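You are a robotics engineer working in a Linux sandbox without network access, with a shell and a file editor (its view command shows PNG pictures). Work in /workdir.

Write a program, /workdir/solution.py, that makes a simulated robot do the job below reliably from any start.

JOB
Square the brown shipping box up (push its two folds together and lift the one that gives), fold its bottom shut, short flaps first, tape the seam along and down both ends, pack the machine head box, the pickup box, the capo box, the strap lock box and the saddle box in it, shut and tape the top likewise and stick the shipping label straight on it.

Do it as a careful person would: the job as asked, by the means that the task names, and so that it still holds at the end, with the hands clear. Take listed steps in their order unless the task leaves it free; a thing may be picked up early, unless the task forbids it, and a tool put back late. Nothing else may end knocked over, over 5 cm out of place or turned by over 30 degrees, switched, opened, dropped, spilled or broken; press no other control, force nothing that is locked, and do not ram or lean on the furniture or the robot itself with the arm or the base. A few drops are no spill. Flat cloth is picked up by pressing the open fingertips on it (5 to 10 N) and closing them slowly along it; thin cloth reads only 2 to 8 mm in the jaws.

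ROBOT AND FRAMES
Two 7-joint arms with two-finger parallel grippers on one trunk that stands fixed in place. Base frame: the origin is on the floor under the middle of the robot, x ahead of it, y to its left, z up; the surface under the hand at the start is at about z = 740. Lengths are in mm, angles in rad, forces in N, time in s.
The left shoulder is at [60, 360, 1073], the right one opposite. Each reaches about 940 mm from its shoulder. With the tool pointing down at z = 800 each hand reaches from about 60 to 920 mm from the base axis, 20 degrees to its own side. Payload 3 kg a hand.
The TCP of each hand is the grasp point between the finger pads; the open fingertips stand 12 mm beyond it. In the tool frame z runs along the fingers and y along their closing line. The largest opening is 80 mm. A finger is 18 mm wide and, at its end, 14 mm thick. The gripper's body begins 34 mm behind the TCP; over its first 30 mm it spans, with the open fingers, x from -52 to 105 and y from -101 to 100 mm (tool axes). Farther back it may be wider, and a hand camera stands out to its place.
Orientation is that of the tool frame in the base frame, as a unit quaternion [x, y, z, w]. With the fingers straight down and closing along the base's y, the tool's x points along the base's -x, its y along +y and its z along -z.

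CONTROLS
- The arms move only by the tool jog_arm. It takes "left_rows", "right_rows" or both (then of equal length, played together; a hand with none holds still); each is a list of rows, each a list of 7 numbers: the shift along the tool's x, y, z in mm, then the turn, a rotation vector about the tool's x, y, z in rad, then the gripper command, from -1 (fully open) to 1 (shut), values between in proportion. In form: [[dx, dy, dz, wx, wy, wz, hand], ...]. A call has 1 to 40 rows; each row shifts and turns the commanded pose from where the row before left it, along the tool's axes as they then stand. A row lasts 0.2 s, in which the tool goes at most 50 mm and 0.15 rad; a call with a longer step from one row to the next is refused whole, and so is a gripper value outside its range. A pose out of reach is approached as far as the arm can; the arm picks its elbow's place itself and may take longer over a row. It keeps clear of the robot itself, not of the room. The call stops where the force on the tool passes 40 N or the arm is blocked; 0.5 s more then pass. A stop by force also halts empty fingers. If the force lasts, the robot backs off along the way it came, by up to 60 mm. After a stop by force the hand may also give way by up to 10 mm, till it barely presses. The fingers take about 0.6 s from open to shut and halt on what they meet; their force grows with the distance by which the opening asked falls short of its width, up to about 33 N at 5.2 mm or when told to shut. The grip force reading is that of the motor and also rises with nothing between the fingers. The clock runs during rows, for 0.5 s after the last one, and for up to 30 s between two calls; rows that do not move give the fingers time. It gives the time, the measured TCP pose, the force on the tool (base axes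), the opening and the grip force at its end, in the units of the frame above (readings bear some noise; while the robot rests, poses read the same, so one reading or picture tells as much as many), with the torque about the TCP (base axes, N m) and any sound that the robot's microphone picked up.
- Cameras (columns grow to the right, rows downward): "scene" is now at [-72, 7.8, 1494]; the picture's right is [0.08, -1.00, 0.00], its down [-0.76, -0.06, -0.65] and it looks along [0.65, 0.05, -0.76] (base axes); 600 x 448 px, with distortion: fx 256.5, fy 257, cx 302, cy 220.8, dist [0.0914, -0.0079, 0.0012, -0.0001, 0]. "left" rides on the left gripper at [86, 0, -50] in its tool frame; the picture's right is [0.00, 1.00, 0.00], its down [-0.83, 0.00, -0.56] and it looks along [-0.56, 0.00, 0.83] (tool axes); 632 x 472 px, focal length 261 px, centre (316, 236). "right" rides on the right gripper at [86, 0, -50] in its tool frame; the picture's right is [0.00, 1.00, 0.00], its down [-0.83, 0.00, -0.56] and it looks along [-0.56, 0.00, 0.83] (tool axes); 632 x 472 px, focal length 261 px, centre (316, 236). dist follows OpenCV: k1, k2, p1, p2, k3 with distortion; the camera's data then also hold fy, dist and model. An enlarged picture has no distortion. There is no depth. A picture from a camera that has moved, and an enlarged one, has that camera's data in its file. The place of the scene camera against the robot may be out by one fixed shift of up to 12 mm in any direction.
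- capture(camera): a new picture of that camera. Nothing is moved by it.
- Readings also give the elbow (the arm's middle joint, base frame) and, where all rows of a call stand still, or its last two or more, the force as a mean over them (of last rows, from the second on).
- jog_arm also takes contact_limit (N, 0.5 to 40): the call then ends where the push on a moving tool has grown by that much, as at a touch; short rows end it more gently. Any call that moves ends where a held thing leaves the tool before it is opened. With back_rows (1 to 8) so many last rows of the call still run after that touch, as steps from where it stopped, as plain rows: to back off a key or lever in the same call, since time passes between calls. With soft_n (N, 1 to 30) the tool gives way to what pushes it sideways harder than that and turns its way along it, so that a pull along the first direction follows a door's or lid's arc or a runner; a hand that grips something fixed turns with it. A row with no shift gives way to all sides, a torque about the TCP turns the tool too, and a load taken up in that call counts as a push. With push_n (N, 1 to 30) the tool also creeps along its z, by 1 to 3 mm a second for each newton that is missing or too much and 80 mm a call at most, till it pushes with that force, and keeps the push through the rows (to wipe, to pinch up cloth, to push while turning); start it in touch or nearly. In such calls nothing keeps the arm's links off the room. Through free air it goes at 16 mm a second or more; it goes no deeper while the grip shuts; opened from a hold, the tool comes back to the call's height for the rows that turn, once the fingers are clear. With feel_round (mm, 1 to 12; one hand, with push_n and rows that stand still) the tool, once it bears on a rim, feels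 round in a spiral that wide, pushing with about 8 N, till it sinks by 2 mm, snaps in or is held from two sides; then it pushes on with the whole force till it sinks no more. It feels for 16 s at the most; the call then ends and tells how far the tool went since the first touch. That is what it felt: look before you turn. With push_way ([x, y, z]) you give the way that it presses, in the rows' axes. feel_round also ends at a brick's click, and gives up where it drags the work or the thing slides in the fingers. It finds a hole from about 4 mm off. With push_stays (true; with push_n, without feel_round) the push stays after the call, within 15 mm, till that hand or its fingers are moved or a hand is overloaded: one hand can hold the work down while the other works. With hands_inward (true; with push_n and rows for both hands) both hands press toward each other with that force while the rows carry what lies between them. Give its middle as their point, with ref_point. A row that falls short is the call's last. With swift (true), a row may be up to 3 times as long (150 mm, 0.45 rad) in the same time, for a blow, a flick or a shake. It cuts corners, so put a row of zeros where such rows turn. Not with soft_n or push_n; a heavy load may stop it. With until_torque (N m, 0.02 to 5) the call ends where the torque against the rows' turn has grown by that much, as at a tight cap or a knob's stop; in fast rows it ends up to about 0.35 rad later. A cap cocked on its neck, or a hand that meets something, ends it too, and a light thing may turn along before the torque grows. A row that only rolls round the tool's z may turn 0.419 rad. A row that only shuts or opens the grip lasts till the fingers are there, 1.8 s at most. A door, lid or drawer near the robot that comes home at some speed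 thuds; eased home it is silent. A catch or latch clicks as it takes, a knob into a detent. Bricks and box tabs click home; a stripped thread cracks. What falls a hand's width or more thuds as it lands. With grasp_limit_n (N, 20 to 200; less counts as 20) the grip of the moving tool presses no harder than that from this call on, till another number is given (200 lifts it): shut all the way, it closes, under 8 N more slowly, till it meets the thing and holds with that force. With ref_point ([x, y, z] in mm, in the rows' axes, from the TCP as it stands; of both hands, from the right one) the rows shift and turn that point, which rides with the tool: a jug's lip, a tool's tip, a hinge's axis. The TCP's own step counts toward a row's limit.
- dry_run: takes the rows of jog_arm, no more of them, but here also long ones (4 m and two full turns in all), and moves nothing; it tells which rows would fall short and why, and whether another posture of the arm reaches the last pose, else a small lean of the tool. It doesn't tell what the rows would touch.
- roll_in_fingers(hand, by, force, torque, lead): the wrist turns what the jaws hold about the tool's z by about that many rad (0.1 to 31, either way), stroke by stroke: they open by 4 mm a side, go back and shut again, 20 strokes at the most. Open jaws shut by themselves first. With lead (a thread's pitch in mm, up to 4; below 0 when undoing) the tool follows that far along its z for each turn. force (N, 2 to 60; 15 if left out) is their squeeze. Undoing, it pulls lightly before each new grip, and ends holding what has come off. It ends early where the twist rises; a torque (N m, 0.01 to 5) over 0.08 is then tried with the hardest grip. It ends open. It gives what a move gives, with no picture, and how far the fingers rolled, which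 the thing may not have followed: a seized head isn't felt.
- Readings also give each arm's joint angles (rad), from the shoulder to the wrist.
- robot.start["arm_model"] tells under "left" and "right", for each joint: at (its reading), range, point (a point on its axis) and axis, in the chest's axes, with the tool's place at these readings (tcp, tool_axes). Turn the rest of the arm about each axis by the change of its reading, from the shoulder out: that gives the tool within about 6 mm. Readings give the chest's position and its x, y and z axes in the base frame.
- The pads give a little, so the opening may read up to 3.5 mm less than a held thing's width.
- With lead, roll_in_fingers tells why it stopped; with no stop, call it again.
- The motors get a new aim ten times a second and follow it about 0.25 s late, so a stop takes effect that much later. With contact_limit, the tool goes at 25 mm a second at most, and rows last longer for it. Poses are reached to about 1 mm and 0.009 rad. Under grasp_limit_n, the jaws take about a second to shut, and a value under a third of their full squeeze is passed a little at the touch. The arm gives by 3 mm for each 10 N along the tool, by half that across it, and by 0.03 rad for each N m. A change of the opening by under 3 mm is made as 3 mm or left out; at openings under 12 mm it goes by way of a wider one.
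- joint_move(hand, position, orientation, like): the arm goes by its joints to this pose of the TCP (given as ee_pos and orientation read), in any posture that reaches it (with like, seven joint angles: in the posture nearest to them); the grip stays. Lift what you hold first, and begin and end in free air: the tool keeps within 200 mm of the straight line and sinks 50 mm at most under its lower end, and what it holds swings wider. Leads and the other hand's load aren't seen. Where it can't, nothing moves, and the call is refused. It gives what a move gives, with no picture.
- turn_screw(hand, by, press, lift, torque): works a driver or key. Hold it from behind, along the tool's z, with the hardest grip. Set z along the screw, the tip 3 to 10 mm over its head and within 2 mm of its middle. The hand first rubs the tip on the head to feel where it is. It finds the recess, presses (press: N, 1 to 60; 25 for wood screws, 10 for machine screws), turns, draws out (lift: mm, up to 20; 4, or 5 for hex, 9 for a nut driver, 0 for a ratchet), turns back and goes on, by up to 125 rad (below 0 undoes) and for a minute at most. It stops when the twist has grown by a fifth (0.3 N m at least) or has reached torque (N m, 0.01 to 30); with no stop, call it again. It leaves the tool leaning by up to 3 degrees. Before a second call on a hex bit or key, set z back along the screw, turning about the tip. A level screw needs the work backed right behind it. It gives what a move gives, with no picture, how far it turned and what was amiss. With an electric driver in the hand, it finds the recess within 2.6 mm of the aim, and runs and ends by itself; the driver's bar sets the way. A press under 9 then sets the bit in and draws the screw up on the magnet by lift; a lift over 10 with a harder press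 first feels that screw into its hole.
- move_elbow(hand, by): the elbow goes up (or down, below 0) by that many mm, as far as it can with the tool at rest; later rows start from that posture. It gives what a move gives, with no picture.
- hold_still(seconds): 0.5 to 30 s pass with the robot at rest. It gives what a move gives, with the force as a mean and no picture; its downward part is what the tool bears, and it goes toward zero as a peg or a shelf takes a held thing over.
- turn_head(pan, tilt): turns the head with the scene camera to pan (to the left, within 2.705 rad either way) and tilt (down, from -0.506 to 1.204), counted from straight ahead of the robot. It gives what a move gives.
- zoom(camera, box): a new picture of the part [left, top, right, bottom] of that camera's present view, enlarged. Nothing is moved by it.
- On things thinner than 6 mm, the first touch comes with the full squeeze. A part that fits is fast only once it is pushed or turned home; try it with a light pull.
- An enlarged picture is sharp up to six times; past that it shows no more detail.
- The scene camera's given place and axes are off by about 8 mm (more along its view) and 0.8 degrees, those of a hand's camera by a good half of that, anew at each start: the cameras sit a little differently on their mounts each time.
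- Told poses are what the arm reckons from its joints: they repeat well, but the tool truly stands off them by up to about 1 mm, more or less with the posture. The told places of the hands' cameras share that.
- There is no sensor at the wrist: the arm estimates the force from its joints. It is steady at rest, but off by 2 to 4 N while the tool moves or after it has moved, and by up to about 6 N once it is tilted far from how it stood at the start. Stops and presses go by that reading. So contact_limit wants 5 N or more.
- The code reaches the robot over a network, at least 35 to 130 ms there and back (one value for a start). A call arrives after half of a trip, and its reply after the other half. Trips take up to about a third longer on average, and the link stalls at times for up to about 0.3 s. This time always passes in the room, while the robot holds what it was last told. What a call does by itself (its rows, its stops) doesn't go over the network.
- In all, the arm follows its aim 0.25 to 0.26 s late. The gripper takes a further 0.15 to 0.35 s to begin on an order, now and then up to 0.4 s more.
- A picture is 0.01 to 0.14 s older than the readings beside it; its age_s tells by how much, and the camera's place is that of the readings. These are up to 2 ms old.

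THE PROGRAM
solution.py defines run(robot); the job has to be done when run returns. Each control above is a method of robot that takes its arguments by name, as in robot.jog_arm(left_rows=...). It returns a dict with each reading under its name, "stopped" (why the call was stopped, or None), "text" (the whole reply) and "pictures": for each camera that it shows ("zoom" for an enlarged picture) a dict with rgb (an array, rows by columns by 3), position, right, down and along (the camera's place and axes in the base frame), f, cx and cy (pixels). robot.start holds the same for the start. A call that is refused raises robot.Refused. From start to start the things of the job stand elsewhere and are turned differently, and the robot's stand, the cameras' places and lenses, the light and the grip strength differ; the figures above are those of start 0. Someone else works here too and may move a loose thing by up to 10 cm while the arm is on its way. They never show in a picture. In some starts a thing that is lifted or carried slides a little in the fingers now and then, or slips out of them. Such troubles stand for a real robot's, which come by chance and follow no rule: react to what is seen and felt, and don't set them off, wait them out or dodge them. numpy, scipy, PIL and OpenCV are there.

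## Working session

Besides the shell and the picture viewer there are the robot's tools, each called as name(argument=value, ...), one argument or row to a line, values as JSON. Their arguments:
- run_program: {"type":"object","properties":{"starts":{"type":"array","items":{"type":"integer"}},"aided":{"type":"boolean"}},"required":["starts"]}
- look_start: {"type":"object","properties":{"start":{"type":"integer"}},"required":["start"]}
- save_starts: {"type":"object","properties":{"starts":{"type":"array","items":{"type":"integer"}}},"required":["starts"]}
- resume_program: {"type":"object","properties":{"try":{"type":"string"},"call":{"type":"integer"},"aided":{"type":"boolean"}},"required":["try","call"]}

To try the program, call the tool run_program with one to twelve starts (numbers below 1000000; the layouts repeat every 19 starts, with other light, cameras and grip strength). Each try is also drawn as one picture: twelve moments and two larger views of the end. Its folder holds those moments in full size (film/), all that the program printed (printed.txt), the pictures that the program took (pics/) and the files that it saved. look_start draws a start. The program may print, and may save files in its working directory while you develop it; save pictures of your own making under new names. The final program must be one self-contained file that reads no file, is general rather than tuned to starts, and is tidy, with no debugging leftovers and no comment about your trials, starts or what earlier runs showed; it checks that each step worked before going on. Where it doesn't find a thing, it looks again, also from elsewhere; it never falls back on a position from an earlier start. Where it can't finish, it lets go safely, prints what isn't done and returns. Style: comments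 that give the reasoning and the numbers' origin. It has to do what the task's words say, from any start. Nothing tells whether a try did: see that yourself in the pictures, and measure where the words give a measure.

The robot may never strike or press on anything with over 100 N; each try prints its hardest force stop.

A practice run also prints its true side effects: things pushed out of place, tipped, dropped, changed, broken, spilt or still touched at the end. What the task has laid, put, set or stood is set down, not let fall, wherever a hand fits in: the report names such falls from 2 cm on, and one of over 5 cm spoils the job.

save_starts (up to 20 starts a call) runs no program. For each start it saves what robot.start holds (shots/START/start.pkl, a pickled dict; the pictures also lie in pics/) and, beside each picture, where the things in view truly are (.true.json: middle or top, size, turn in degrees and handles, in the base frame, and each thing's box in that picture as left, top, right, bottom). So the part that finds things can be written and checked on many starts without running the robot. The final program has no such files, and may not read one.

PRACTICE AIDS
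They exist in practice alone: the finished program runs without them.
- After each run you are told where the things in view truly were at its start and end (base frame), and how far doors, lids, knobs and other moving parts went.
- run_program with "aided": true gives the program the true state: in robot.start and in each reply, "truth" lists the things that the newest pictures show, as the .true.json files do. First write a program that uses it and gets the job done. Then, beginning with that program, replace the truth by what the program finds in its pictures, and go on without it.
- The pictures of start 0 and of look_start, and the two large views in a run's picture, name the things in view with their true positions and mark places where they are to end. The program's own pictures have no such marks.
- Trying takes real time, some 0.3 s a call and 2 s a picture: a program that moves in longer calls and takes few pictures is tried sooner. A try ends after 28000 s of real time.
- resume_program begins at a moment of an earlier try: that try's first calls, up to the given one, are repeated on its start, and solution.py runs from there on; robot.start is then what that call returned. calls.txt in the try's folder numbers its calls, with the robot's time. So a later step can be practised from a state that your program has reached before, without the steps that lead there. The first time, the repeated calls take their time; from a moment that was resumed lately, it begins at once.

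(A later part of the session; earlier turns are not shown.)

```bash
cd /workdir; ls; wc -l src/*; cat mk.sh; cat src/a_geom.py src/b_arm.py
```

```text
__pycache__
dev
mk.sh
old
pics
runs
shots
solution.py
src
start0
   155 src/a_geom.py
   401 src/b_arm.py
   222 src/c_rig.py
    98 src/d_things.py
   431 src/e_sight.py
   353 src/f_moves.py
   590 src/g_job.py
     9 src/h_run.py
  2259 total
#!/bin/bash
# ./mk.sh 'python lines' : development build with the harness;  ./mk.sh final : the plain program
cd /workdir
if [ "$1" == final ]; then cat src/*.py > solution.py; else (cat src/*.py dev/world.py dev/truth.py; for a in "$@"; do if [ -f "$a" ]; then cat "$a"; else echo "$a"; fi; done) > solution.py; fi
python3 -m py_compile solution.py; date
"""Erect a shipping carton, tape it, pack five small boxes in it, close it and label it.

Lengths are in mm and angles in degrees, except joint angles and the robot's rows (rad).
A pose is a pair (position, rotation matrix) in the base frame.
"""
import math
from collections import namedtuple
from contextlib import contextmanager, suppress

import cv2
import numpy as np
from scipy.spatial.transform import Rotation

X, Y, Z = np.eye(3)
HANDS = ("left", "right")
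ORIGIN = (np.zeros(3), np.eye(3))
TABLE = 740.0   # the bench's top, as the task gives it


class Failed(Exception):
    """A step did not work out; the text says what was seen or felt."""


# ---------------------------------------------------------------- geometry

def unit(v):
    v = np.asarray(v, float)
    return v / np.linalg.norm(v)


def sin(deg):
    return math.sin(math.radians(deg))


def cos(deg):
    return math.cos(math.radians(deg))


def wrap(deg, period=360.0):
    return (deg + period / 2) % period - period / 2


def heading(v):
    return math.degrees(math.atan2(v[1], v[0]))


def slope(deg):
    """The direction that rises by deg from x."""
    return np.array([cos(deg), 0.0, sin(deg)])


def rot(axis, deg):
    return Rotation.from_rotvec(unit(axis) * math.radians(deg)).as_matrix()


def frame(z, x):
    """The rotation whose z axis is z and whose x axis comes nearest to x."""
    z = unit(z)
    x = unit(np.asarray(x, float) - z * np.dot(x, z))
    return np.column_stack([x, np.cross(z, x), z])


def turn_between(R0, R1):
    """The turn from R0 to R1 as a rotation vector in R0's axes (rad)."""
    return Rotation.from_matrix(R0.T @ R1).as_rotvec()


def compose(a, b):
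    return a[0] + a[1] @ b[0], a[1] @ b[1]


def inverse(a):
    return -a[1].T @ a[0], a[1].T


def place(pose, points):
    """Points given in a pose's frame, in the base frame."""
    return np.asarray(points, float) @ pose[1].T + pose[0]


def local(pose, points):
    return (np.asarray(points, float) - pose[0]) @ pose[1]


def spot(point, yaw=0.0):
    """An upright pose."""
    return np.asarray(point, float), rot(Z, yaw)


class Afresh(dict):
    """A phase that the left arm goes to by its joints, in whatever posture suits the phases after it."""


def within(base, phases):
    """A plan given in the frame base, in the base frame. A plan is a list of phases {hand: poses}."""
    return [type(phase)({hand: [compose(base, pose) for pose in poses] for hand, poses in phase.items()})
            for phase in phases]


def chain(phases):
    """A plan as one path for each of its hands; a hand waits through the phases without it."""
    paths = {}
    for hand in HANDS:
        own = [phase[hand] for phase in phases if hand in phase]
        for phase in phases if own else []:
            path = paths.setdefault(hand, [])
            path += phase.get(hand) or (path[-1:] or own[0][:1]) * len(next(iter(phase.values())))
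    return paths


def apart(a, b):
    """How far two poses are from each other, in mm and in degrees."""
    return np.linalg.norm(a[0] - b[0]), math.degrees(np.linalg.norm(turn_between(a[1], b[1])))


def shifted(pose, by):
    return pose[0] + by, pose[1]


def tool_at(point, R, feature):
    """The tool pose that brings a point of the hand (tool axes) to a point of the room."""
    return np.asarray(point, float) - R @ np.asarray(feature, float), R


def between(a, b, share):
    turn = Rotation.from_rotvec(turn_between(a[1], b[1]) * share).as_matrix()
    return a[0] + (b[0] - a[0]) * share, a[1] @ turn


def densify(paths, step, turn, last=None):
    """Cuts the legs of equally long paths into pieces of at most step mm (last, on the last leg) and turn rad.

    Returns the poses after each piece, and for each the index of the waypoint it leads to.
    """
    out, legs = {hand: [] for hand in paths}, []
    count = len(next(iter(paths.values())))
    for k in range(1, count):
        n = max(max(np.linalg.norm(p[k][0] - p[k - 1][0]) / (last if last and k == count - 1 else step),
                    np.linalg.norm(turn_between(p[k - 1][1], p[k][1])) / turn) for p in paths.values())
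        n = max(1, math.ceil(n - 1e-6))
        legs += [k] * n
        for hand, p in paths.items():
            out[hand] += [between(p[k - 1], p[k], (i + 1) / n) for i in range(n)]
    return out, legs


def steps(a, b, size):
    """Values from a to b, both included, at most size apart."""
    return np.linspace(a, b, max(1, math.ceil(abs(b - a) / size)) + 1)


def grid(middle, reach, size=20):
    """Points at one height round a middle, at most size apart."""
    return np.array([middle + [x, y, 0] for x in steps(-reach, reach, size) for y in steps(-reach, reach, size)])


# ---------------------------------------------------------------- the arms' model and posture planning

# The hand in tool axes. The fingertips are 12 beyond the TCP and 18 wide; the body is a bar of
# 38 x 200; a block sits on its -x side, and the camera on a stalk on its +x side.
TIP, FINGER_HALF_WIDTH, FINGER_THICK = 12.0, 9.0, 14.0
HAND_BALLS = ([(0, y, z, 25) for y in (-80, -48, -16, 16, 48, 80) for z in (-57, -86)]
              + [(-36, 0, -56, 22), (-36, 0, -76, 22), (93, 0, -64, 21), (58, 0, -79, 12)])
JOINT_MARGIN = 0.12   # rad; nearer to a limit the controller leaves the least-motion rule
ARM_GAP = 15.0        # what the arms are to keep from the room and from each other


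class Arm:
    """Kinematics of one arm for many postures at once, and its shape as a set of balls."""

    def __init__(self, model, chest):
        self.at = np.array(model["at"])
        self.low, self.high = np.array(model["range"]).T
        self.points = np.array(model["point"]) + chest
        self.axes = np.array([unit(a) for a in model["axis"]])
        self.tool = (np.array(model["tcp"]) + chest,
                     Rotation.from_matrix(np.array(model["tool_axes"]).T).as_matrix())
        self.cross = np.array([np.cross(np.eye(3), a) for a in self.axes])
        shoulder, upper, elbow, wrist = self.points[[0, 2, 3, 4]]
        fore = self.axes[4] * np.sign(self.axes[4] @ (wrist - elbow))
        links = [(0, shoulder - 150 * Z, 75), (0, shoulder - 270 * Z, 90),
                 (1, shoulder + 0.45 * (upper - shoulder), 65), (2, shoulder + 0.8 * (upper - shoulder), 65),
                 (3, wrist - 300 * fore, 65), (4, wrist - 215 * fore, 62), (5, wrist, 51),
                 (5, place(self.tool, [0, 0, -232]), 52), (5, place(self.tool, [0, 0, -185]), 50),
                 (6, place(self.tool, [0, 0, -135]), 47)]
        for side in (-1, 1):   # the joints' drums, and the forearm's bridge, taken on both sides
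            links += [(1, shoulder + 70 * side * self.axes[1], 66), (2, elbow + 55 * side * self.axes[3], 60),
                      (4, wrist - 125 * fore + 60 * side * self.axes[5], 48),
                      (4, wrist + 70 * side * self.axes[5], 51), (6, place(self.tool, [0, 68 * side, -130]), 26)]
        self.links = sorted(links, key=lambda ball: ball[0])
        self.opening = 80.0
        self.load = []   # balls (x, y, z, radius in tool axes) round what the hand holds
        self.served = self.at[None]   # postures that have served for a plan; some are too rare to be drawn twice
        self.shunned = np.zeros((0, 7))   # and those that have just let one down

    def frames(self, Q):
        """Each link's motion from the model's posture, as turns (n, 7, 3, 3) and shifts (n, 7, 3)."""
        angle = (Q - self.at)[..., None, None]
        own = np.eye(3) + np.sin(angle) * self.cross + (1 - np.cos(angle)) * (self.cross @ self.cross)
        own_shift = self.points - np.einsum("njab,jb->nja", own, self.points)
        turns, shifts = own.copy(), own_shift.copy()
        for j in range(1, 7):
            turns[:, j] = turns[:, j - 1] @ own[:, j]
            shifts[:, j] = shifts[:, j - 1] + np.einsum("nab,nb->na", turns[:, j - 1], own_shift[:, j])
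        return turns, shifts

    def pose(self, q):
        turns, shifts = self.frames(np.asarray(q)[None])
        return compose((shifts[0, 6], turns[0, 6]), self.tool)

    def step_to(self, Q, pose, damping=1e-5):
        """One least-motion step of the postures Q towards a pose; also how far off they were, and the Jacobians, transposed."""
        turns, shifts = self.frames(Q)
        p, R = turns[:, 6] @ self.tool[0] + shifts[:, 6], turns[:, 6] @ self.tool[1]
        axes = np.einsum("njab,jb->nja", turns, self.axes)
        points = np.einsum("njab,jb->nja", turns, self.points) + shifts
        Jt = np.concatenate([np.cross(axes, p[:, None] - points) / 1000, axes], axis=2)
        error = np.hstack([(pose[0] - p) / 1000, Rotation.from_matrix(pose[1] @ R.transpose(0, 2, 1)).as_rotvec()])
        dq = (Jt @ np.linalg.solve(Jt.transpose(0, 2, 1) @ Jt + damping * np.eye(6), error[..., None]))[..., 0]
        dq *= np.minimum(1, 0.5 / (np.abs(dq).max(axis=1, keepdims=True) + 1e-9))
        return Q + dq, np.linalg.norm(error, axis=1), Jt

    def postures(self, pose, near, rng):
        """A spread of postures that reach a pose: random ones drawn to it, then their neighbours."""
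        Q = np.vstack([near, self.served[np.argsort(self.step_to(self.served, pose)[1])[:12]],
                       near + rng.normal(0, 0.5, (30, 7)), rng.uniform(self.low, self.high, (220, 7))])
        for rounds in (35, 12):
            for _ in range(rounds):
                Q, off, _ = self.step_to(np.clip(Q, self.low + JOINT_MARGIN, self.high - JOINT_MARGIN), pose, 1e-3)
            Q = Q[(off < 2e-3) & np.all(np.abs(Q[:, None] - self.shunned).max(axis=2) > 0.25, axis=1)]
            Q = Q[~np.tril(np.abs(Q[:, None] - Q).max(axis=2) < 0.1, -1).any(axis=1)]
            if rounds == 12 or not len(Q):
                return Q
            Q = np.vstack([Q] + [Q + rng.normal(0, 0.35, Q.shape) for _ in range(4)])

    def follow(self, Q, poses):
        """The postures (n, t, 7) in which the controller would take the tool through the poses.

        Also gives each one's reserve: under 0 it nears a joint's limit, or a singular posture, at which the
        least difference sends the arm another way; at -1 it meets them.
        """
        track, reserve = [], np.full(len(Q), 9.0)
        for pose in poses:
            before = Q
            for _ in range(3):
                Q, off, Jt = self.step_to(Q, pose)
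            # The tool's least speed for 1 rad/s of the joints.
            ease = np.sqrt(np.abs(np.linalg.eigvalsh(Jt.transpose(0, 2, 1) @ Jt)[:, 0]))
            margin = np.minimum(Q - self.low, self.high - Q).min(axis=1)
            reserve = np.minimum.reduce([reserve, margin / JOINT_MARGIN - 1, (2e-3 - off) * 2e3,
                                         (0.42 - np.abs(Q - before).max(axis=1)) * 8, (Q[:, 3] - 0.6) * 4,
                                         ease / 0.04 - 1])
            track.append(Q)
        return np.stack(track, axis=1), reserve

    def elbow_way(self, Q, pose):
        """The joints' motion that swings the elbow and leaves the tool at its pose."""
        return np.linalg.svd(self.step_to(Q, pose)[2])[0][..., -1]

    def steadiness(self, tracks, poses):
        """The tracks' reserves if the path is 7 mm off, and if a joint move leaves the elbow a little elsewhere.

        Near a singular posture they may fork, or run into it.
        """
        offs = np.repeat(7 * np.vstack([np.eye(3), -np.eye(3), np.zeros((2, 3))]), len(tracks), axis=0)
        elbow = 0.15 * self.elbow_way(tracks[:, 0], poses[0])
        others, reserve = self.follow(np.vstack([tracks[:, 0] + way * elbow for way in (0, 0, 0, 0, 0, 0, 1, -1)]),
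                                      [(p + offs, R) for p, R in poses])
        fork = np.abs(others.reshape(8, *tracks.shape) - tracks)[:6].max(axis=(0, 2, 3))
        return 2 - fork / 0.2, reserve.reshape(8, -1)[6:].min(axis=0)

    def balls(self, Q, loaded=True):
        """Centres (n, k, 3), radii and link numbers of the balls; 7 is the hand, 8 its fingers and load."""
        fingers = [(0, side * (self.opening / 2 + out), z, radius)
                   for side in (-1, 1) for out, z, radius in ((7, 2, 11), (12, -20, 14))]
        rows = (self.links + [(7, place(self.tool, b[:3]), b[3]) for b in HAND_BALLS]
                + [(8, place(self.tool, b[:3]), b[3]) for b in fingers + self.load * loaded])
        link = np.array([row[0] for row in rows])
        turns, shifts = self.frames(Q)
        own = np.minimum(link, 6)
        centres = np.einsum("nkab,kb->nka", turns[:, own], np.array([row[1] for row in rows])) + shifts[:, own]
        return centres, np.array([row[2] for row in rows], float), link


def ball_gap(a, ra, b, rb):
    """The least gap between two sets of balls, for each of n moments."""
    square = ((a * a).sum(-1)[:, :, None] + (b * b).sum(-1)[:, None] - 2 * a @ b.transpose(0, 2, 1))
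    return (np.sqrt(np.maximum(square, 0)) - ra[:, None] - rb).min(axis=(1, 2))


CORNERS = np.array([(i, j, k) for i in (-1, 1) for j in (-1, 1) for k in (-1, 1)], float)


class Solid:
    """A part of a thing: a block, or with round=True a cylinder about its z. Sizes are halves.

    A vague part helps to find the thing by its colour, but its outline is not measured.
    """

    def __init__(self, centre, half, colour=None, turn=np.eye(3), round=False, vague=False):
        self.pose, self.half = (np.asarray(centre, float), turn), np.asarray(half, float)
        self.colour, self.round, self.vague = colour, round, vague or not colour
        self.corners = place(self.pose, CORNERS * self.half)

    def gaps(self, points):
        out = np.abs(local(self.pose, points))
        if self.round:
            out = np.stack([np.hypot(out[..., 0], out[..., 1]), out[..., 2]], axis=-1) - self.half[1:]
        else:
            out = out - self.half
        return np.linalg.norm(np.maximum(out, 0), axis=-1) + np.minimum(out.max(-1), 0)

    def hits(self, eye, rays):
        """How far along rays from the eye it is met; infinite where it is missed."""
        eye, rays = local(self.pose, eye), rays @ self.pose[1] + 1e-12
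        faces = np.stack([-self.half - eye, self.half - eye])[:, None] / rays
        near, far = faces.min(axis=0).max(axis=1), faces.max(axis=0).min(axis=1)
        if self.round:
            square = (rays[:, :2] ** 2).sum(axis=1)
            middle = -rays[:, :2] @ eye[:2] / square
            chord = np.sqrt(np.maximum(middle ** 2 + (self.half[0] ** 2 - eye[:2] @ eye[:2]) / square, 0))
            near, far = np.maximum(near, middle - chord), np.minimum(far, middle + chord)
        return np.where((near < far) & (near > 0), near, np.inf)

    def edges(self, spacing):
        """Points along its edges in its own frame, and the edges' directions there."""
        if self.round:
            angles = steps(0, 360, math.degrees(spacing / self.half[0]))[1:]
            rows = [(np.array([cos(a), sin(a), end]) * self.half, (-sin(a), cos(a), 0))
                    for a in angles for end in (-1, 1)]
        else:
            counts = np.round(2 * self.half / spacing).astype(int)
            rows = [(np.insert(corner, axis, (2 * i + 1) / n - 1) * self.half, np.eye(3)[axis])
                    for axis, n in enumerate(counts) for i in range(n) for corner in CORNERS[:4, 1:]]
        return np.array(rows).reshape(-1, 2, 3).transpose(1, 0, 2)


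def corners(pose, solids):
    return place(pose, np.vstack([solid.corners for solid in solids]))


# The head and its mast as a hand's camera sees them, with the 25 mm that the robot itself keeps from them.
HEAD = [Solid((-176, 0, 1130), (45, 45, 390), round=True), Solid((-120, 0, 1505), (75, 110, 45))]


class Room:
    """What the arms must keep clear of: the robot's head, the bench's top, the wall at the left, and the things."""

    def __init__(self):
        self.wall = (np.array([0.0, 520.0, 0.0]), -Y)   # a point and the normal; cautious until it is seen
        self.front = (np.array([450.0, 0.0, 0.0]), X)   # the bench's near edge, likewise
        self.things = {}                               # name: (pose, solids)

    def bound(self, mat, half):
        self.wall = (place(mat, (half[1] + 8) * Y), -mat[1][:, 1])
        self.front = (place(mat, -(half[0] + 15) * X), mat[1][:, 0])

    def gaps(self, centres, radii, skip=()):
        """How far balls are from all that; beyond 100 it does not matter."""
        gap, behind = (centres - self.wall[0]) @ self.wall[1], centres[..., 0] < 100
        gap[behind] = np.minimum.reduce([gap[behind]] + [solid.gaps(centres[behind]) for solid in HEAD])
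        if "bench" not in skip:
            gap = np.minimum(gap, centres[..., 2] - TABLE)
        for name, (pose, solids) in self.things.items():
            if name not in skip:
                points, hull = local(pose, centres), corners(ORIGIN, solids)
                near = np.all((points > hull.min(axis=0) - 100) & (points < hull.max(axis=0) + 100), axis=-1)
                if near.any():
                    gap[near] = np.minimum.reduce([gap[near]] + [solid.gaps(points[near]) for solid in solids])
        return gap - radii

    def inside(self, point):
        """How far a point is from the bench's near edge."""
        return (point - self.front[0]) @ self.front[1]

    def space(self, pose, half, skip=()):
        """How far a footprint of that half length and width would be from the things."""
        points = place(pose, [(x, y, 20) for x in steps(-half[0], half[0], 25) for y in steps(-half[1], half[1], 25)])
        return self.gaps(points, 0, [BENCH, *skip]).min()

    @contextmanager
    def supposing(self, changes):
        """For trying plans out: the room with things {name: (pose, solids)} put elsewhere, or with None away."""
        actual = dict(self.things)
        self.things.update(changes)
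        for name in [name for name, thing in changes.items() if thing is None]:
            del self.things[name]
        try:
            yield
        finally:
            self.things.clear()
            self.things.update(actual)


class Planner:
    """Picks postures for tool paths, and finds free ways from one posture to another."""

    def __init__(self, start, room):
        chest = np.array(start["chest position"])
        self.arms = {hand: Arm(start["arm_model"][hand], chest) for hand in HANDS}
        self.room = room
        self.rng = np.random.default_rng(0)

    def clearance(self, hand, Q, touch=None):
        """How far the postures Q keep from the room and from the arm's own base and upper arm.

        With touch (names of things) the hand is at work on them, along a path that the step
        itself lays out: the hand is not held off those things, nor the fingers off the bench.
        """
        centres, radii, link = self.arms[hand].balls(Q)

        def from_room(links, skip=()):
            mine = np.isin(link, links)
            return self.room.gaps(centres[:, mine], radii[mine], skip).min(axis=1)

        def from_own(links, others):
            mine, theirs = np.isin(link, links), np.isin(link, others)
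            return ball_gap(centres[:, mine], radii[mine], centres[:, theirs], radii[theirs])

        gaps = [from_own([5, 6, 7, 8], [0, 1]), from_own([7, 8], [2, 3])]
        if touch is None:
            return np.minimum.reduce(gaps + [from_room(range(2, 9))])
        # At work the places of hand and wrist are known exactly, and the hand's balls are generous by a few mm.
        near = np.minimum.reduce([from_room([4, 5, 6]) - 5, from_room([7], touch), from_room([8], [*touch, "bench"])])
        return np.minimum.reduce(gaps + [from_room([2, 3]), from_room([4, 5, 6], touch), ARM_GAP + 2 * near])

    def shape(self, hand, Q, at_work=False):
        """An arm's balls as (centres, radii); at work the hands may come nearer to each other, as to the room."""
        centres, radii, link = self.arms[hand].balls(Q)
        return centres, radii - at_work * ARM_GAP / 2 * (link >= 7)

    def mutual(self, left, right):
        return ball_gap(*self.shape("left", left), *self.shape("right", right))

    def guard(self, hand, now, poses):
        """Refuses a move that would take the arm's links into the wall, the bench or the head.

        At a joint's limit the controller swings the elbow in a way that cannot be foreseen.
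        """
        arm = self.arms[hand]
        track = np.vstack([now, arm.follow(now[None], poses)[0][0]])
        margins = np.minimum(track - arm.low, arm.high - track).min(axis=1)
        if margins.min() < min(0.02, margins[0] - 0.01):
            raise Failed(f"the {hand} arm would meet a joint's limit")
        centres, radii, link = arm.balls(track)
        links = (link >= 2) & (link < 7)
        gaps = self.room.gaps(centres[:, links], radii[links], self.room.things).min(axis=1)
        if gaps.min() < min(0, gaps[0] - 2):
            raise Failed(f"the {hand} arm would touch the wall, the bench or the head")

    def tracks(self, hand, poses, now, touch):
        """The usable ways to play the poses as (worth, reserve, track), best first."""
        arm = self.arms[hand]
        Q = arm.postures(poses[0], now, self.rng)
        tracks, reserve = arm.follow(Q, poses) if len(Q) else (Q, np.zeros(0))
        tracks, reserve = tracks[reserve > -0.5], reserve[reserve > -0.5]
        if not len(tracks):
            return []
        room = self.clearance(hand, tracks.reshape(-1, 7), touch).reshape(len(tracks), -1).min(axis=1)
        reserve = np.minimum(np.minimum(reserve, room / ARM_GAP - 1), 1.5)
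        way = 0.08 * np.abs(tracks[:, 0] - now).sum(axis=1)
        tracks, reserve, way = (values[np.argsort(way - reserve)[:40]] for values in (tracks, reserve, way))
        off_path, off_elbow = arm.steadiness(tracks, poses)
        reserve = np.minimum(reserve, off_path)
        worth = reserve - way - np.clip(reserve - off_elbow, 0, 1) / 2
        return [(worth[i], reserve[i], tracks[i]) for i in np.argsort(-worth) if reserve[i] > -0.5]

    def choose(self, phases, now, touch, stay=()):
        """The postures in which to begin a plan: (reserve, {hand: posture}), or (-9, None)."""
        dense, legs = densify({hand: [p[0]] + p for hand, p in chain(phases).items()}, 30, 0.12)
        firsts = np.cumsum([1] + [len(next(iter(phase.values()))) for phase in phases])
        cuts = [firsts[k] for k, phase in enumerate(phases) if k and isinstance(phase, Afresh)]
        spans = [slice(a, b) for a, b in zip([0, *(np.searchsorted(legs, cuts, "right") - 1)],
                                             [*np.searchsorted(legs, cuts), len(legs)])]

        def options(hand, span):
            if hand not in dense:
                found = [(9, 9, np.tile(now[hand], (span.stop - span.start, 1)))]
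            elif hand in stay:   # it has no choice
                found = [(9, 9, self.arms[hand].follow(now[hand][None], dense[hand][span])[0][0])]
            else:
                found = self.tracks(hand, dense[hand][span], now[hand], touch)
            return [(*option, self.shape(hand, option[2], True)) for option in found]

        rights = options("right", slice(0, len(legs)))
        lefts = [options("left", span) for span in spans if rights]
        best = (-99, -9, None)
        for worth_r, spare_r, right, (centres, radii) in rights:
            partners = []
            for span, choices in zip(spans, lefts):
                partners.append((-99, -9, None))
                for worth_l, spare_l, left, shape in choices:
                    if min(worth_l, worth_r) > max(best[0], partners[-1][0]):
                        spare = min(spare_l, spare_r, ball_gap(*shape, centres[span], radii).min() / ARM_GAP - 1)
                        worth = spare + min(worth_l - spare_l, worth_r - spare_r)
                        if spare > -0.5 and worth > partners[-1][0]:
                            partners[-1] = (worth, spare, left[0])
            worth, spare = (min(partner[k] for partner in partners) for k in (0, 1))
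            if worth > best[0]:
                best = (worth, spare, {"left": [partner[2] for partner in partners], "right": [right[0]]})
        if best[2] is None:
            return -9, None
        for hand in dense:
            self.arms[hand].served = np.vstack([self.arms[hand].served, *best[2][hand]])
        return best[1], {hand: postures[0] for hand, postures in best[2].items()}

    def way(self, hand, now, goal, direct=True):
        """Joint waypoints from the present posture to the goal, clear of everything, or None."""
        arm, other = self.arms[hand], now["left" if hand == "right" else "right"]

        def gaps(Q):
            pair = (Q, other[None]) if hand == "left" else (other[None], Q)
            return np.minimum(self.clearance(hand, Q), self.mutual(*pair))

        ends = np.array([now[hand], goal])
        end_gaps = gaps(ends) - 3

        def free(a, b):
            # Near its ends the way may be as tight as they are; elsewhere it keeps a wide berth.
            Q = np.linspace(a, b, 2 + int(np.abs(b - a).sum() / 0.06))
            need = (end_gaps + 40 * np.abs(Q[:, None] - ends).max(axis=2)).min(axis=1)
            return bool(np.all(gaps(Q) >= np.minimum(need, 2 * ARM_GAP)))

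        if direct and free(*ends):
            return [goal]
        trees = [([ends[0]], [-1]), ([ends[1]], [-1])]
        for k in range(2500):   # two trees of free postures grow until they see each other
            (nodes, parents), (far_nodes, far_parents) = trees[k % 2], trees[1 - k % 2]
            aim = ends[0] + (ends[1] - ends[0]) * self.rng.random() + self.rng.normal(0, 0.4 + k / 1500, 7)
            aim = np.clip(aim, arm.low + JOINT_MARGIN, arm.high - JOINT_MARGIN)
            i = int(np.argmin(np.linalg.norm(np.array(nodes) - aim, axis=1)))
            new = nodes[i] + (aim - nodes[i]) * min(1, self.rng.choice([0.2, 0.8]) / np.linalg.norm(aim - nodes[i]))
            if not free(nodes[i], new):
                continue
            nodes.append(new)
            parents.append(i)
            j = int(np.argmin(np.linalg.norm(np.array(far_nodes) - new, axis=1)))
            if free(new, far_nodes[j]):
                halves = [self.branch(nodes, parents, len(nodes) - 1), self.branch(far_nodes, far_parents, j)]
                chain = halves[k % 2][::-1] + halves[1 - k % 2]
                short, i = [], 0
                while i < len(chain) - 1:
                    i = next(j for j in range(len(chain) - 1 - (i == 0), i, -1)
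                             if j == i + 1 or free(chain[i], chain[j]))
                    short.append(chain[i])
                return short
        return None

    @staticmethod
    def branch(nodes, parents, i):
        chain = []
        while i >= 0:
            chain.append(nodes[i])
            i = parents[i]
        return chain
```

```bash
cd /workdir; cat src/c_rig.py src/d_things.py
```

```text
# ---------------------------------------------------------------- driving the robot

ROW_STEP, ROW_TURN = 45.0, 0.14   # a little under the limits of a row
GENTLY = 3.5                      # the step at which a hand lands; at 12 the arm's swing alone strikes with 40 N
PARKED = {"left": np.array([0.1, -1.1, 0.0, 2.65, 0.0, 1.55, 0.1]),
          "right": np.array([-0.5, -1.1, 0.0, 2.65, 0.0, 1.55, -0.5])}


class Rig:
    """Moves the hands along poses in the base frame and keeps the latest readings."""

    def __init__(self, robot):
        self.robot, self.reply = robot, robot.start
        self.room = Room()
        self.planner = Planner(robot.start, self.room)
        # Rows count from the commanded pose, which under load is not the measured one.
        self.aim = {hand: self.pose(hand) for hand in HANDS}
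        self.jaws = {hand: self.opening(hand) for hand in HANDS}
        self.heard = ""   # the sounds since a step last began to listen

    def pose(self, hand):
        return (np.array(self.reply[hand + "_ee_pos"], float),
                Rotation.from_quat(self.reply[hand + "_orientation"]).as_matrix())

    def force(self, hand):
        return np.array(self.reply[hand + "_contact_force"], float)

    def opening(self, hand):
        return float(self.reply[hand + "_grip_width"])

    def joints(self):
        return {hand: np.array(self.reply[hand + "_joint angles"], float) for hand in HANDS}

    def play(self, rows, **options):
        """Plays rows {hand: rows}, 40 to a call; returns why it stopped, or None."""
        for i in range(0, len(next(iter(rows.values()))), 40):
            self.reply = self.robot.jog_arm(**{hand + "_rows": r[i:i + 40] for hand, r in rows.items()}, **options)
            self.heard += self.reply.get("heard", "")
            if self.reply["stopped"]:
                break
        return self.reply["stopped"]

    def move(self, paths, step=ROW_STEP, turn=ROW_TURN, last=None, jaws=None, may_stop=False, **options):
        """Takes the hands through waypoints {hand: poses}, opened to jaws {hand: mm}.

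        step and turn are the most for one row, which lasts 0.2 s; last is the step on the last leg.
        """
        self.jaws.update(jaws or {})
        dense, _ = densify({hand: [self.aim[hand]] + p for hand, p in paths.items()}, step, turn, last)
        rows = {}
        for hand, poses in dense.items():
            self.planner.guard(hand, self.joints()[hand], poses)
            grip = float(np.clip(1 - self.jaws[hand] / 40, -1, 1))
            rows[hand] = [[*map(float, a[1].T @ (b[0] - a[0])), *map(float, turn_between(a[1], b[1])), grip]
                          for a, b in zip([self.aim[hand]] + poses, poses)]
        stopped = self.play(rows, **options)
        for hand, poses in dense.items():
            off = np.linalg.norm(poses[-1][0] - self.pose(hand)[0])
            askew = np.linalg.norm(turn_between(poses[-1][1], self.pose(hand)[1]))
            if not stopped and (off > 20 or askew > 0.15):   # more than the arm gives under 40 N
                stopped = f"the {hand} hand fell short by {off:.0f} mm and {askew:.2f} rad"
        for hand, poses in dense.items():
            self.aim[hand] = self.pose(hand) if stopped else poses[-1]
            self.planner.arms[hand].opening = self.opening(hand)
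        if stopped and not may_stop:
            raise Failed(stopped)
        return stopped

    def grip(self, jaws, **options):
        """Sets the openings {hand: mm} with the tools at rest, and waits for the fingers."""
        self.move({hand: [self.aim[hand]] * 3 for hand in jaws}, jaws=jaws, may_stop=True, **options)

    def take(self, widths, squeeze=200):
        """Shuts the hands on things {hand: width}; tells whether each holds something that wide."""
        self.grip({hand: 0 for hand in widths}, grasp_limit_n=squeeze)
        return all(self.holds(hand, width) for hand, width in widths.items())

    def holds(self, hand, width):
        # The pads give by up to 3.5 mm; empty jaws read nothing.
        return max(width - 5, 0.6) < self.opening(hand) < width + 4

    def press(self, hand, way, force, most):
        """Edges a hand along a way until it pushes with that force; returns how far it went.

        The force is estimated from the joints and is only steady at rest, with an offset that depends
        on the last move. So it is read between steps, against its value after the first of them.
        """
        start, gone, idle = self.aim[hand], 1.5, None
        while gone <= most:
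            self.move({hand: [shifted(start, gone * way)] * 2})
            idle = self.force(hand) if idle is None else idle
            missing = force - (idle - self.force(hand)) @ way
            if missing < 0.1 * force:
                return gone
            gone += float(np.clip(0.35 * missing, 1.5, 3.0))   # the arm gives by 0.3 mm or more for each N
        raise Failed(f"the {hand} hand met nothing to press on")

    def back_off(self, hand, holding):
        """Gets a hand clear of whatever it is at: an empty one opens and draws back, then it rises."""
        for stroke in range(6):
            centres, radii, link = self.planner.arms[hand].balls(self.joints()[hand][None])
            if self.room.gaps(centres[:, link > 4], radii[link > 4]).min() > ARM_GAP:
                break
            first = stroke == 0 and not holding
            with suppress(Failed):
                if first:
                    self.grip({hand: min(80, self.opening(hand) + 20)})
                way = -self.aim[hand][1][:, 2] if first else Z
                self.move({hand: [shifted(self.aim[hand], 45 * way)]}, step=15, may_stop=True)

    def leg(self, hand, q, pose=None, splits=2):
        """One joint move to the posture q; a move that the robot refuses is tried in halves."""
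        p, R = pose or self.planner.arms[hand].pose(q)
        try:
            self.reply = self.robot.joint_move(hand=hand, position=p.tolist(), like=q.tolist(),
                                               orientation=Rotation.from_matrix(R).as_quat().tolist())
        except self.robot.Refused:
            return (splits > 0 and self.leg(hand, (self.joints()[hand] + q) / 2, None, splits - 1)
                    and self.leg(hand, q, pose, splits - 1))
        self.aim[hand] = self.pose(hand) if self.reply["stopped"] else (p, R)
        if self.reply["stopped"]:
            raise Failed(self.reply["stopped"])
        return True

    def swing(self, hand, goal, pose=None):
        """Goes by the joints, through free air, into the posture goal, which reaches pose; tells whether it could."""
        for attempt in range(5):
            way = self.planner.way(hand, self.joints(), goal, direct=attempt == 0)
            if way is None:
                break
            chain = [self.joints()[hand]]
            for q in way:   # short legs, so that the robot's own way is the one that was checked
                chain += list(np.linspace(chain[-1], q, 2 + int(np.abs(q - chain[-1])[:6].max() / 1.0))[1:])
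            if all(self.leg(hand, q, pose if q is chain[-1] else None) for q in chain[1:]):
                return True
        return False

    def swing_each(self, goals):
        """Takes the arms to their goals {hand: (posture, pose)}, in that order unless one is in the other's way.

        Returns those that found no way.
        """
        waiting = list(goals)
        while hand := next((hand for hand in waiting if self.swing(hand, *goals[hand])), None):
            waiting.remove(hand)
        return waiting

    def parking(self, hands):
        """The goals that fold idle arms back over their own bases, out of the other's way and the head camera's."""
        return {hand: (PARKED[hand], None) for hand in hands if np.abs(self.joints()[hand] - PARKED[hand]).max() > 0.25}

    def park(self, hands=HANDS):
        if self.swing_each(self.parking(hands)):
            raise Failed("there is no free way for the arms")

    def select(self, plans, jaws, touch=(), stay=(), ample=0.3):
        """Of the plans {key: phases}, the first that has room to spare, else the roomiest: (reserve, key, postures).

        jaws are the openings that the plans begin with. Hands in stay keep their posture; an arm that
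        has no part in a plan is taken as parked.
        """
        best = (-9, None, None)
        for key, phases in plans.items():
            now = {hand: q if hand in stay or hand in chain(phases) else PARKED[hand]
                   for hand, q in self.joints().items()}
            for hand in HANDS:
                self.planner.arms[hand].opening = jaws.get(hand, self.opening(hand))
            start = {**{hand: poses[:1] for hand, poses in phases[0].items()},
                     **{hand: [self.aim[hand]] for hand in stay if hand in chain(phases)}}
            spare, postures = self.planner.choose([start, dict(phases[0]), *phases[1:]], now, touch, stay)
            if spare > best[0]:
                best = (spare, key, postures)
            if spare > ample:
                break
        for hand in HANDS:
            self.planner.arms[hand].opening = self.opening(hand)
        return best

    def unfit(self, phases):
        """The arms that cannot play a plan from the postures they are in; the left one, till it begins afresh."""
        afresh = next((k for k, phase in enumerate(phases) if k and isinstance(phase, Afresh)), None)
        paths = {hand: [self.aim[hand]] + [pose for phase in part for pose in phase.get(hand, [])]
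                 for hand, part in zip(HANDS, (phases[:afresh], phases))}
        return [hand for hand, poses in paths.items() if poses[1:] and self.planner.arms[hand].follow(
            self.joints()[hand][None], densify({hand: poses}, 30, 0.12)[0][hand])[1] < -0.8]

    def set_elbow(self, hand, phases):
        """Raises or lowers an elbow, with the tool at rest, if the arm then has more to spare in a plan."""
        arm, now = self.planner.arms[hand], self.joints()[hand][None]
        poses = densify({hand: [self.aim[hand]] * 2 + chain(phases)[hand]}, 30, 0.12)[0][hand]
        tracks, reserve = arm.follow(now + np.outer([0, -0.2, 0.2, -0.4, 0.4], arm.elbow_way(now, poses[0])), poses)
        if reserve[0] < min(0.5, reserve.max() - 0.2):
            turns, shifts = arm.frames(tracks[[0, reserve.argmax()], 0])
            was, goal = (turns[:, 2] @ arm.points[3] + shifts[:, 2])[:, 2]
            self.reply = self.robot.move_elbow(hand=hand, by=float(goal - was))

    def ready(self, plans, jaws, touch=(), stay=()):
        """Brings the hands to the start of the best plan, in postures that serve for all of it; returns its key."""
        for arm in self.planner.arms.values():
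            arm.shunned = np.zeros((0, 7))
        for attempt in range(5):
            _, key, postures = self.select(plans, jaws, touch, stay)
            if postures is None or attempt == 4:
                raise Failed("no posture of the arms serves for the move")
            first, now = plans[key][0], self.joints()
            hands = [hand for hand in HANDS if hand in first and hand not in stay]
            if (self.planner.mutual(postures["left"][None], now["right"][None])
                    < self.planner.mutual(now["left"][None], postures["right"][None])):
                hands.reverse()   # the arm whose goal is not in the other's way goes first
            goals = {**self.parking(hand for hand in HANDS if hand not in (*stay, *chain(plans[key]))),
                     **{hand: (postures[hand], first[hand][0]) for hand in hands}}
            amiss = self.swing_each(goals) or [hand for hand in self.unfit(plans[key]) if hand not in stay]
            if not amiss:
                break
            for hand in amiss:
                self.planner.arms[hand].shunned = np.vstack([self.planner.arms[hand].shunned, postures[hand]])
        change = {hand: width for hand, width in jaws.items()
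                  if hand in hands and abs(width - self.jaws[hand]) > 1}
        if change:
            self.grip(change)
        return key


# ---------------------------------------------------------------- the things and their measures

# The carton, measured in close pictures. Its creases lie on the inner faces. Its frame stands on the
# bench under its middle, x along the seam. The short flaps' creases are one board lower than the long ones'.
BOARD, FLAP, WALL = 3.6, 86.0, 101.0
HALF_LONG, HALF_SHORT = 115.0, 86.0
BOTTOM_RIM = FLAP + WALL   # height of the long flaps' creases while it stands bottom up, on its top flaps
TOP_RIM = BOARD + WALL     # and once it stands on its shut bottom
# Fold angles of the two short and the two long flaps at one end: upright, taped down, and sprung back.
OPEN, SHUT, AJAR = (0, 0, 0, 0), (90, 90, 90, 90), (87, 87, 42, 42)
FLAT = 2.4                 # the angle between its walls as it lies at first
CARTON, TAPE_GUN, SHIPPING_LABEL, FEEDER, LEAFLET, BENCH = "carton", "tape gun", "label", "feeder", "leaflet", "bench"

# The blue mat on the bench, about its middle. A wall runs along its left edge and one along its back,
# a wooden rim along its front, and loose guitar parts lie to its right.
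MAT_HALF = np.array([384.0, 495.0])
MAT = [Solid((0, 0, -0.1), (*MAT_HALF, 0.1), "mat"),
       Solid((-MAT_HALF[0] - 100, 0, -1), (100, 700, 0.5), "brown", vague=True),
       Solid((0, MAT_HALF[1] + 18, 150), (MAT_HALF[0], 10, 150), "white", vague=True),
       Solid((MAT_HALF[0] + 50, 0, 500), (50, 900, 500)), Solid((0, -MAT_HALF[1] - 245, 25), (MAT_HALF[0], 200, 25))]

# The small boxes in the order of the task: length, width, height and colour.
GOODS = {"machine head box": (110, 50, 38, "green"), "pickup box": (96, 48, 36, "blue"),
         "capo box": (90, 40, 28, "red"), "strap lock box": (70, 42, 30, "yellow"),
         "saddle box": (80, 44, 25, "purple")}

# The tape gun lies on its side. Its frame: the middle of the roller, x from the handle to the nose, z up.
ROLLER, GUN_HALF = 12.0, 29.0
BLADE = np.array([-10.5, 25.5, 0.0])
GUN = [Solid((-105.5, 59.5, 0), (54, 54, 24), "orange brown", round=True),
       Solid((-105.5, 59.5, 0), (38, 38, 24.5), "red", round=True),
       Solid((-229.5, 33, 0), (64.3, 9.7, 14.5), "red"),
       Solid((0, 0, 0), (ROLLER, ROLLER, 25), "black", round=True, vague=True),
       Solid((-85, 30, -22), (85, 35, 7))]

# The label lies on its feeder. Its frame: its middle, x from the end that juts out to the other one.
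# It bends at every quarter of its length; the first bend is at the feeder's edge.
LABEL_HALF, STRIP, FEEDER_HEIGHT = np.array([57.0, 46.0]), 28.5, 75.0
LABEL = [Solid((0, 0, 0), (*LABEL_HALF, 0.2), "white"),
         Solid((30, 0, -FEEDER_HEIGHT / 2 - 1), (53.5, 59, FEEDER_HEIGHT / 2 - 1), "black")]

# The leaflet is an A3 board that leans back on a prop. Its frame: the middle of its foot, y to the back.
# It is white before a white wall: only its lowest part stands out, against the mat before it and beside it.
LEANING = rot(X, -27)
LEAFLET_BOARD = [Solid(LEANING @ [0, 2, 35], (210, 2, 35), "white", LEANING),
                 Solid(LEANING @ [0, 2, 183.5], (210, 2, 113.5), "white", LEANING, vague=True),
                 Solid(LEANING @ [0, 22, 190], (218, 28, 115), None, LEANING),
                 Solid((0, -14, 0), (210, 8, 0.1), "mat", vague=True),
                 *[Solid((x, 40, 0), (10, 40, 0.1), "mat", vague=True) for x in (-235, 235)]]


def goods_solids(name):
    length, width, height, colour = GOODS[name]
    return [Solid((0, 0, height / 2), (length / 2, width / 2, height / 2), colour + " white grey")]   # white in shadow is grey


def carton_solids(shear=90.0, upper=OPEN, lower=OPEN):
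    """The carton's twelve boards about its middle, z along its walls; shear is the angle between those."""
    across = rot(Z, shear) @ X
    solids = []
    for along, half, to_wall, high, kind in ((across, HALF_SHORT, HALF_LONG * X, WALL / 2 - BOARD, 0),
                                             (X, HALF_LONG, HALF_SHORT * across, WALL / 2, 1)):
        for k, side in enumerate((-1, 1), 2 * kind):
            out = np.cross(Z, along) * side * (1 if kind else -1)
            middle = side * to_wall
            solids.append(Solid(middle + BOARD / 2 * out, (half, BOARD / 2, high), "brown", frame(Z, along)))
            for end, angle in ((1, upper[k]), (-1, lower[k])):
                way = end * cos(angle) * Z - sin(angle) * out
                face = cos(angle) * out + end * sin(angle) * Z
                solids.append(Solid(middle + end * high * Z + FLAP / 2 * way + BOARD / 2 * face,
                                    (half - BOARD, BOARD / 2, FLAP / 2), "brown", frame(way, along)))
    return solids


def moved(solids, pose):
    return [Solid(place(pose, s.pose[0]), s.half, s.colour, pose[1] @ s.pose[1], s.round, s.vague) for s in solids]


def lying_carton(shear):
    """The carton on a long wall. The frame is under the left fold's middle, x towards the right fold."""
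    middle = np.array([HALF_LONG + HALF_SHORT * cos(shear), 0, BOARD + HALF_SHORT * sin(shear)])
    solids = moved(carton_solids(shear), (middle, rot(X, 90)))
    for solid in solids[3:9]:   # the two lower walls, with their flaps, lie in the upper ones' black shadow
        solid.vague = shear < 12
    return solids


def standing_carton(rim, shear=90.0, upper=OPEN):
    """The carton on one end: on its open top flaps, or on its shut bottom."""
    return moved(carton_solids(shear, upper, OPEN if rim == BOTTOM_RIM else SHUT), spot((rim - WALL / 2) * Z))


# What is sought on the bench, the large things first, and by how much each may be turned. The flat
# carton lies with its folds to the left and the right; a small box is the same when turned half round.
THINGS = {CARTON: (lying_carton(FLAT), 45), LEAFLET: (LEAFLET_BOARD, 22), TAPE_GUN: (GUN, 180),
          SHIPPING_LABEL: (LABEL, 180), **{name: (goods_solids(name), 90) for name in GOODS}}
```

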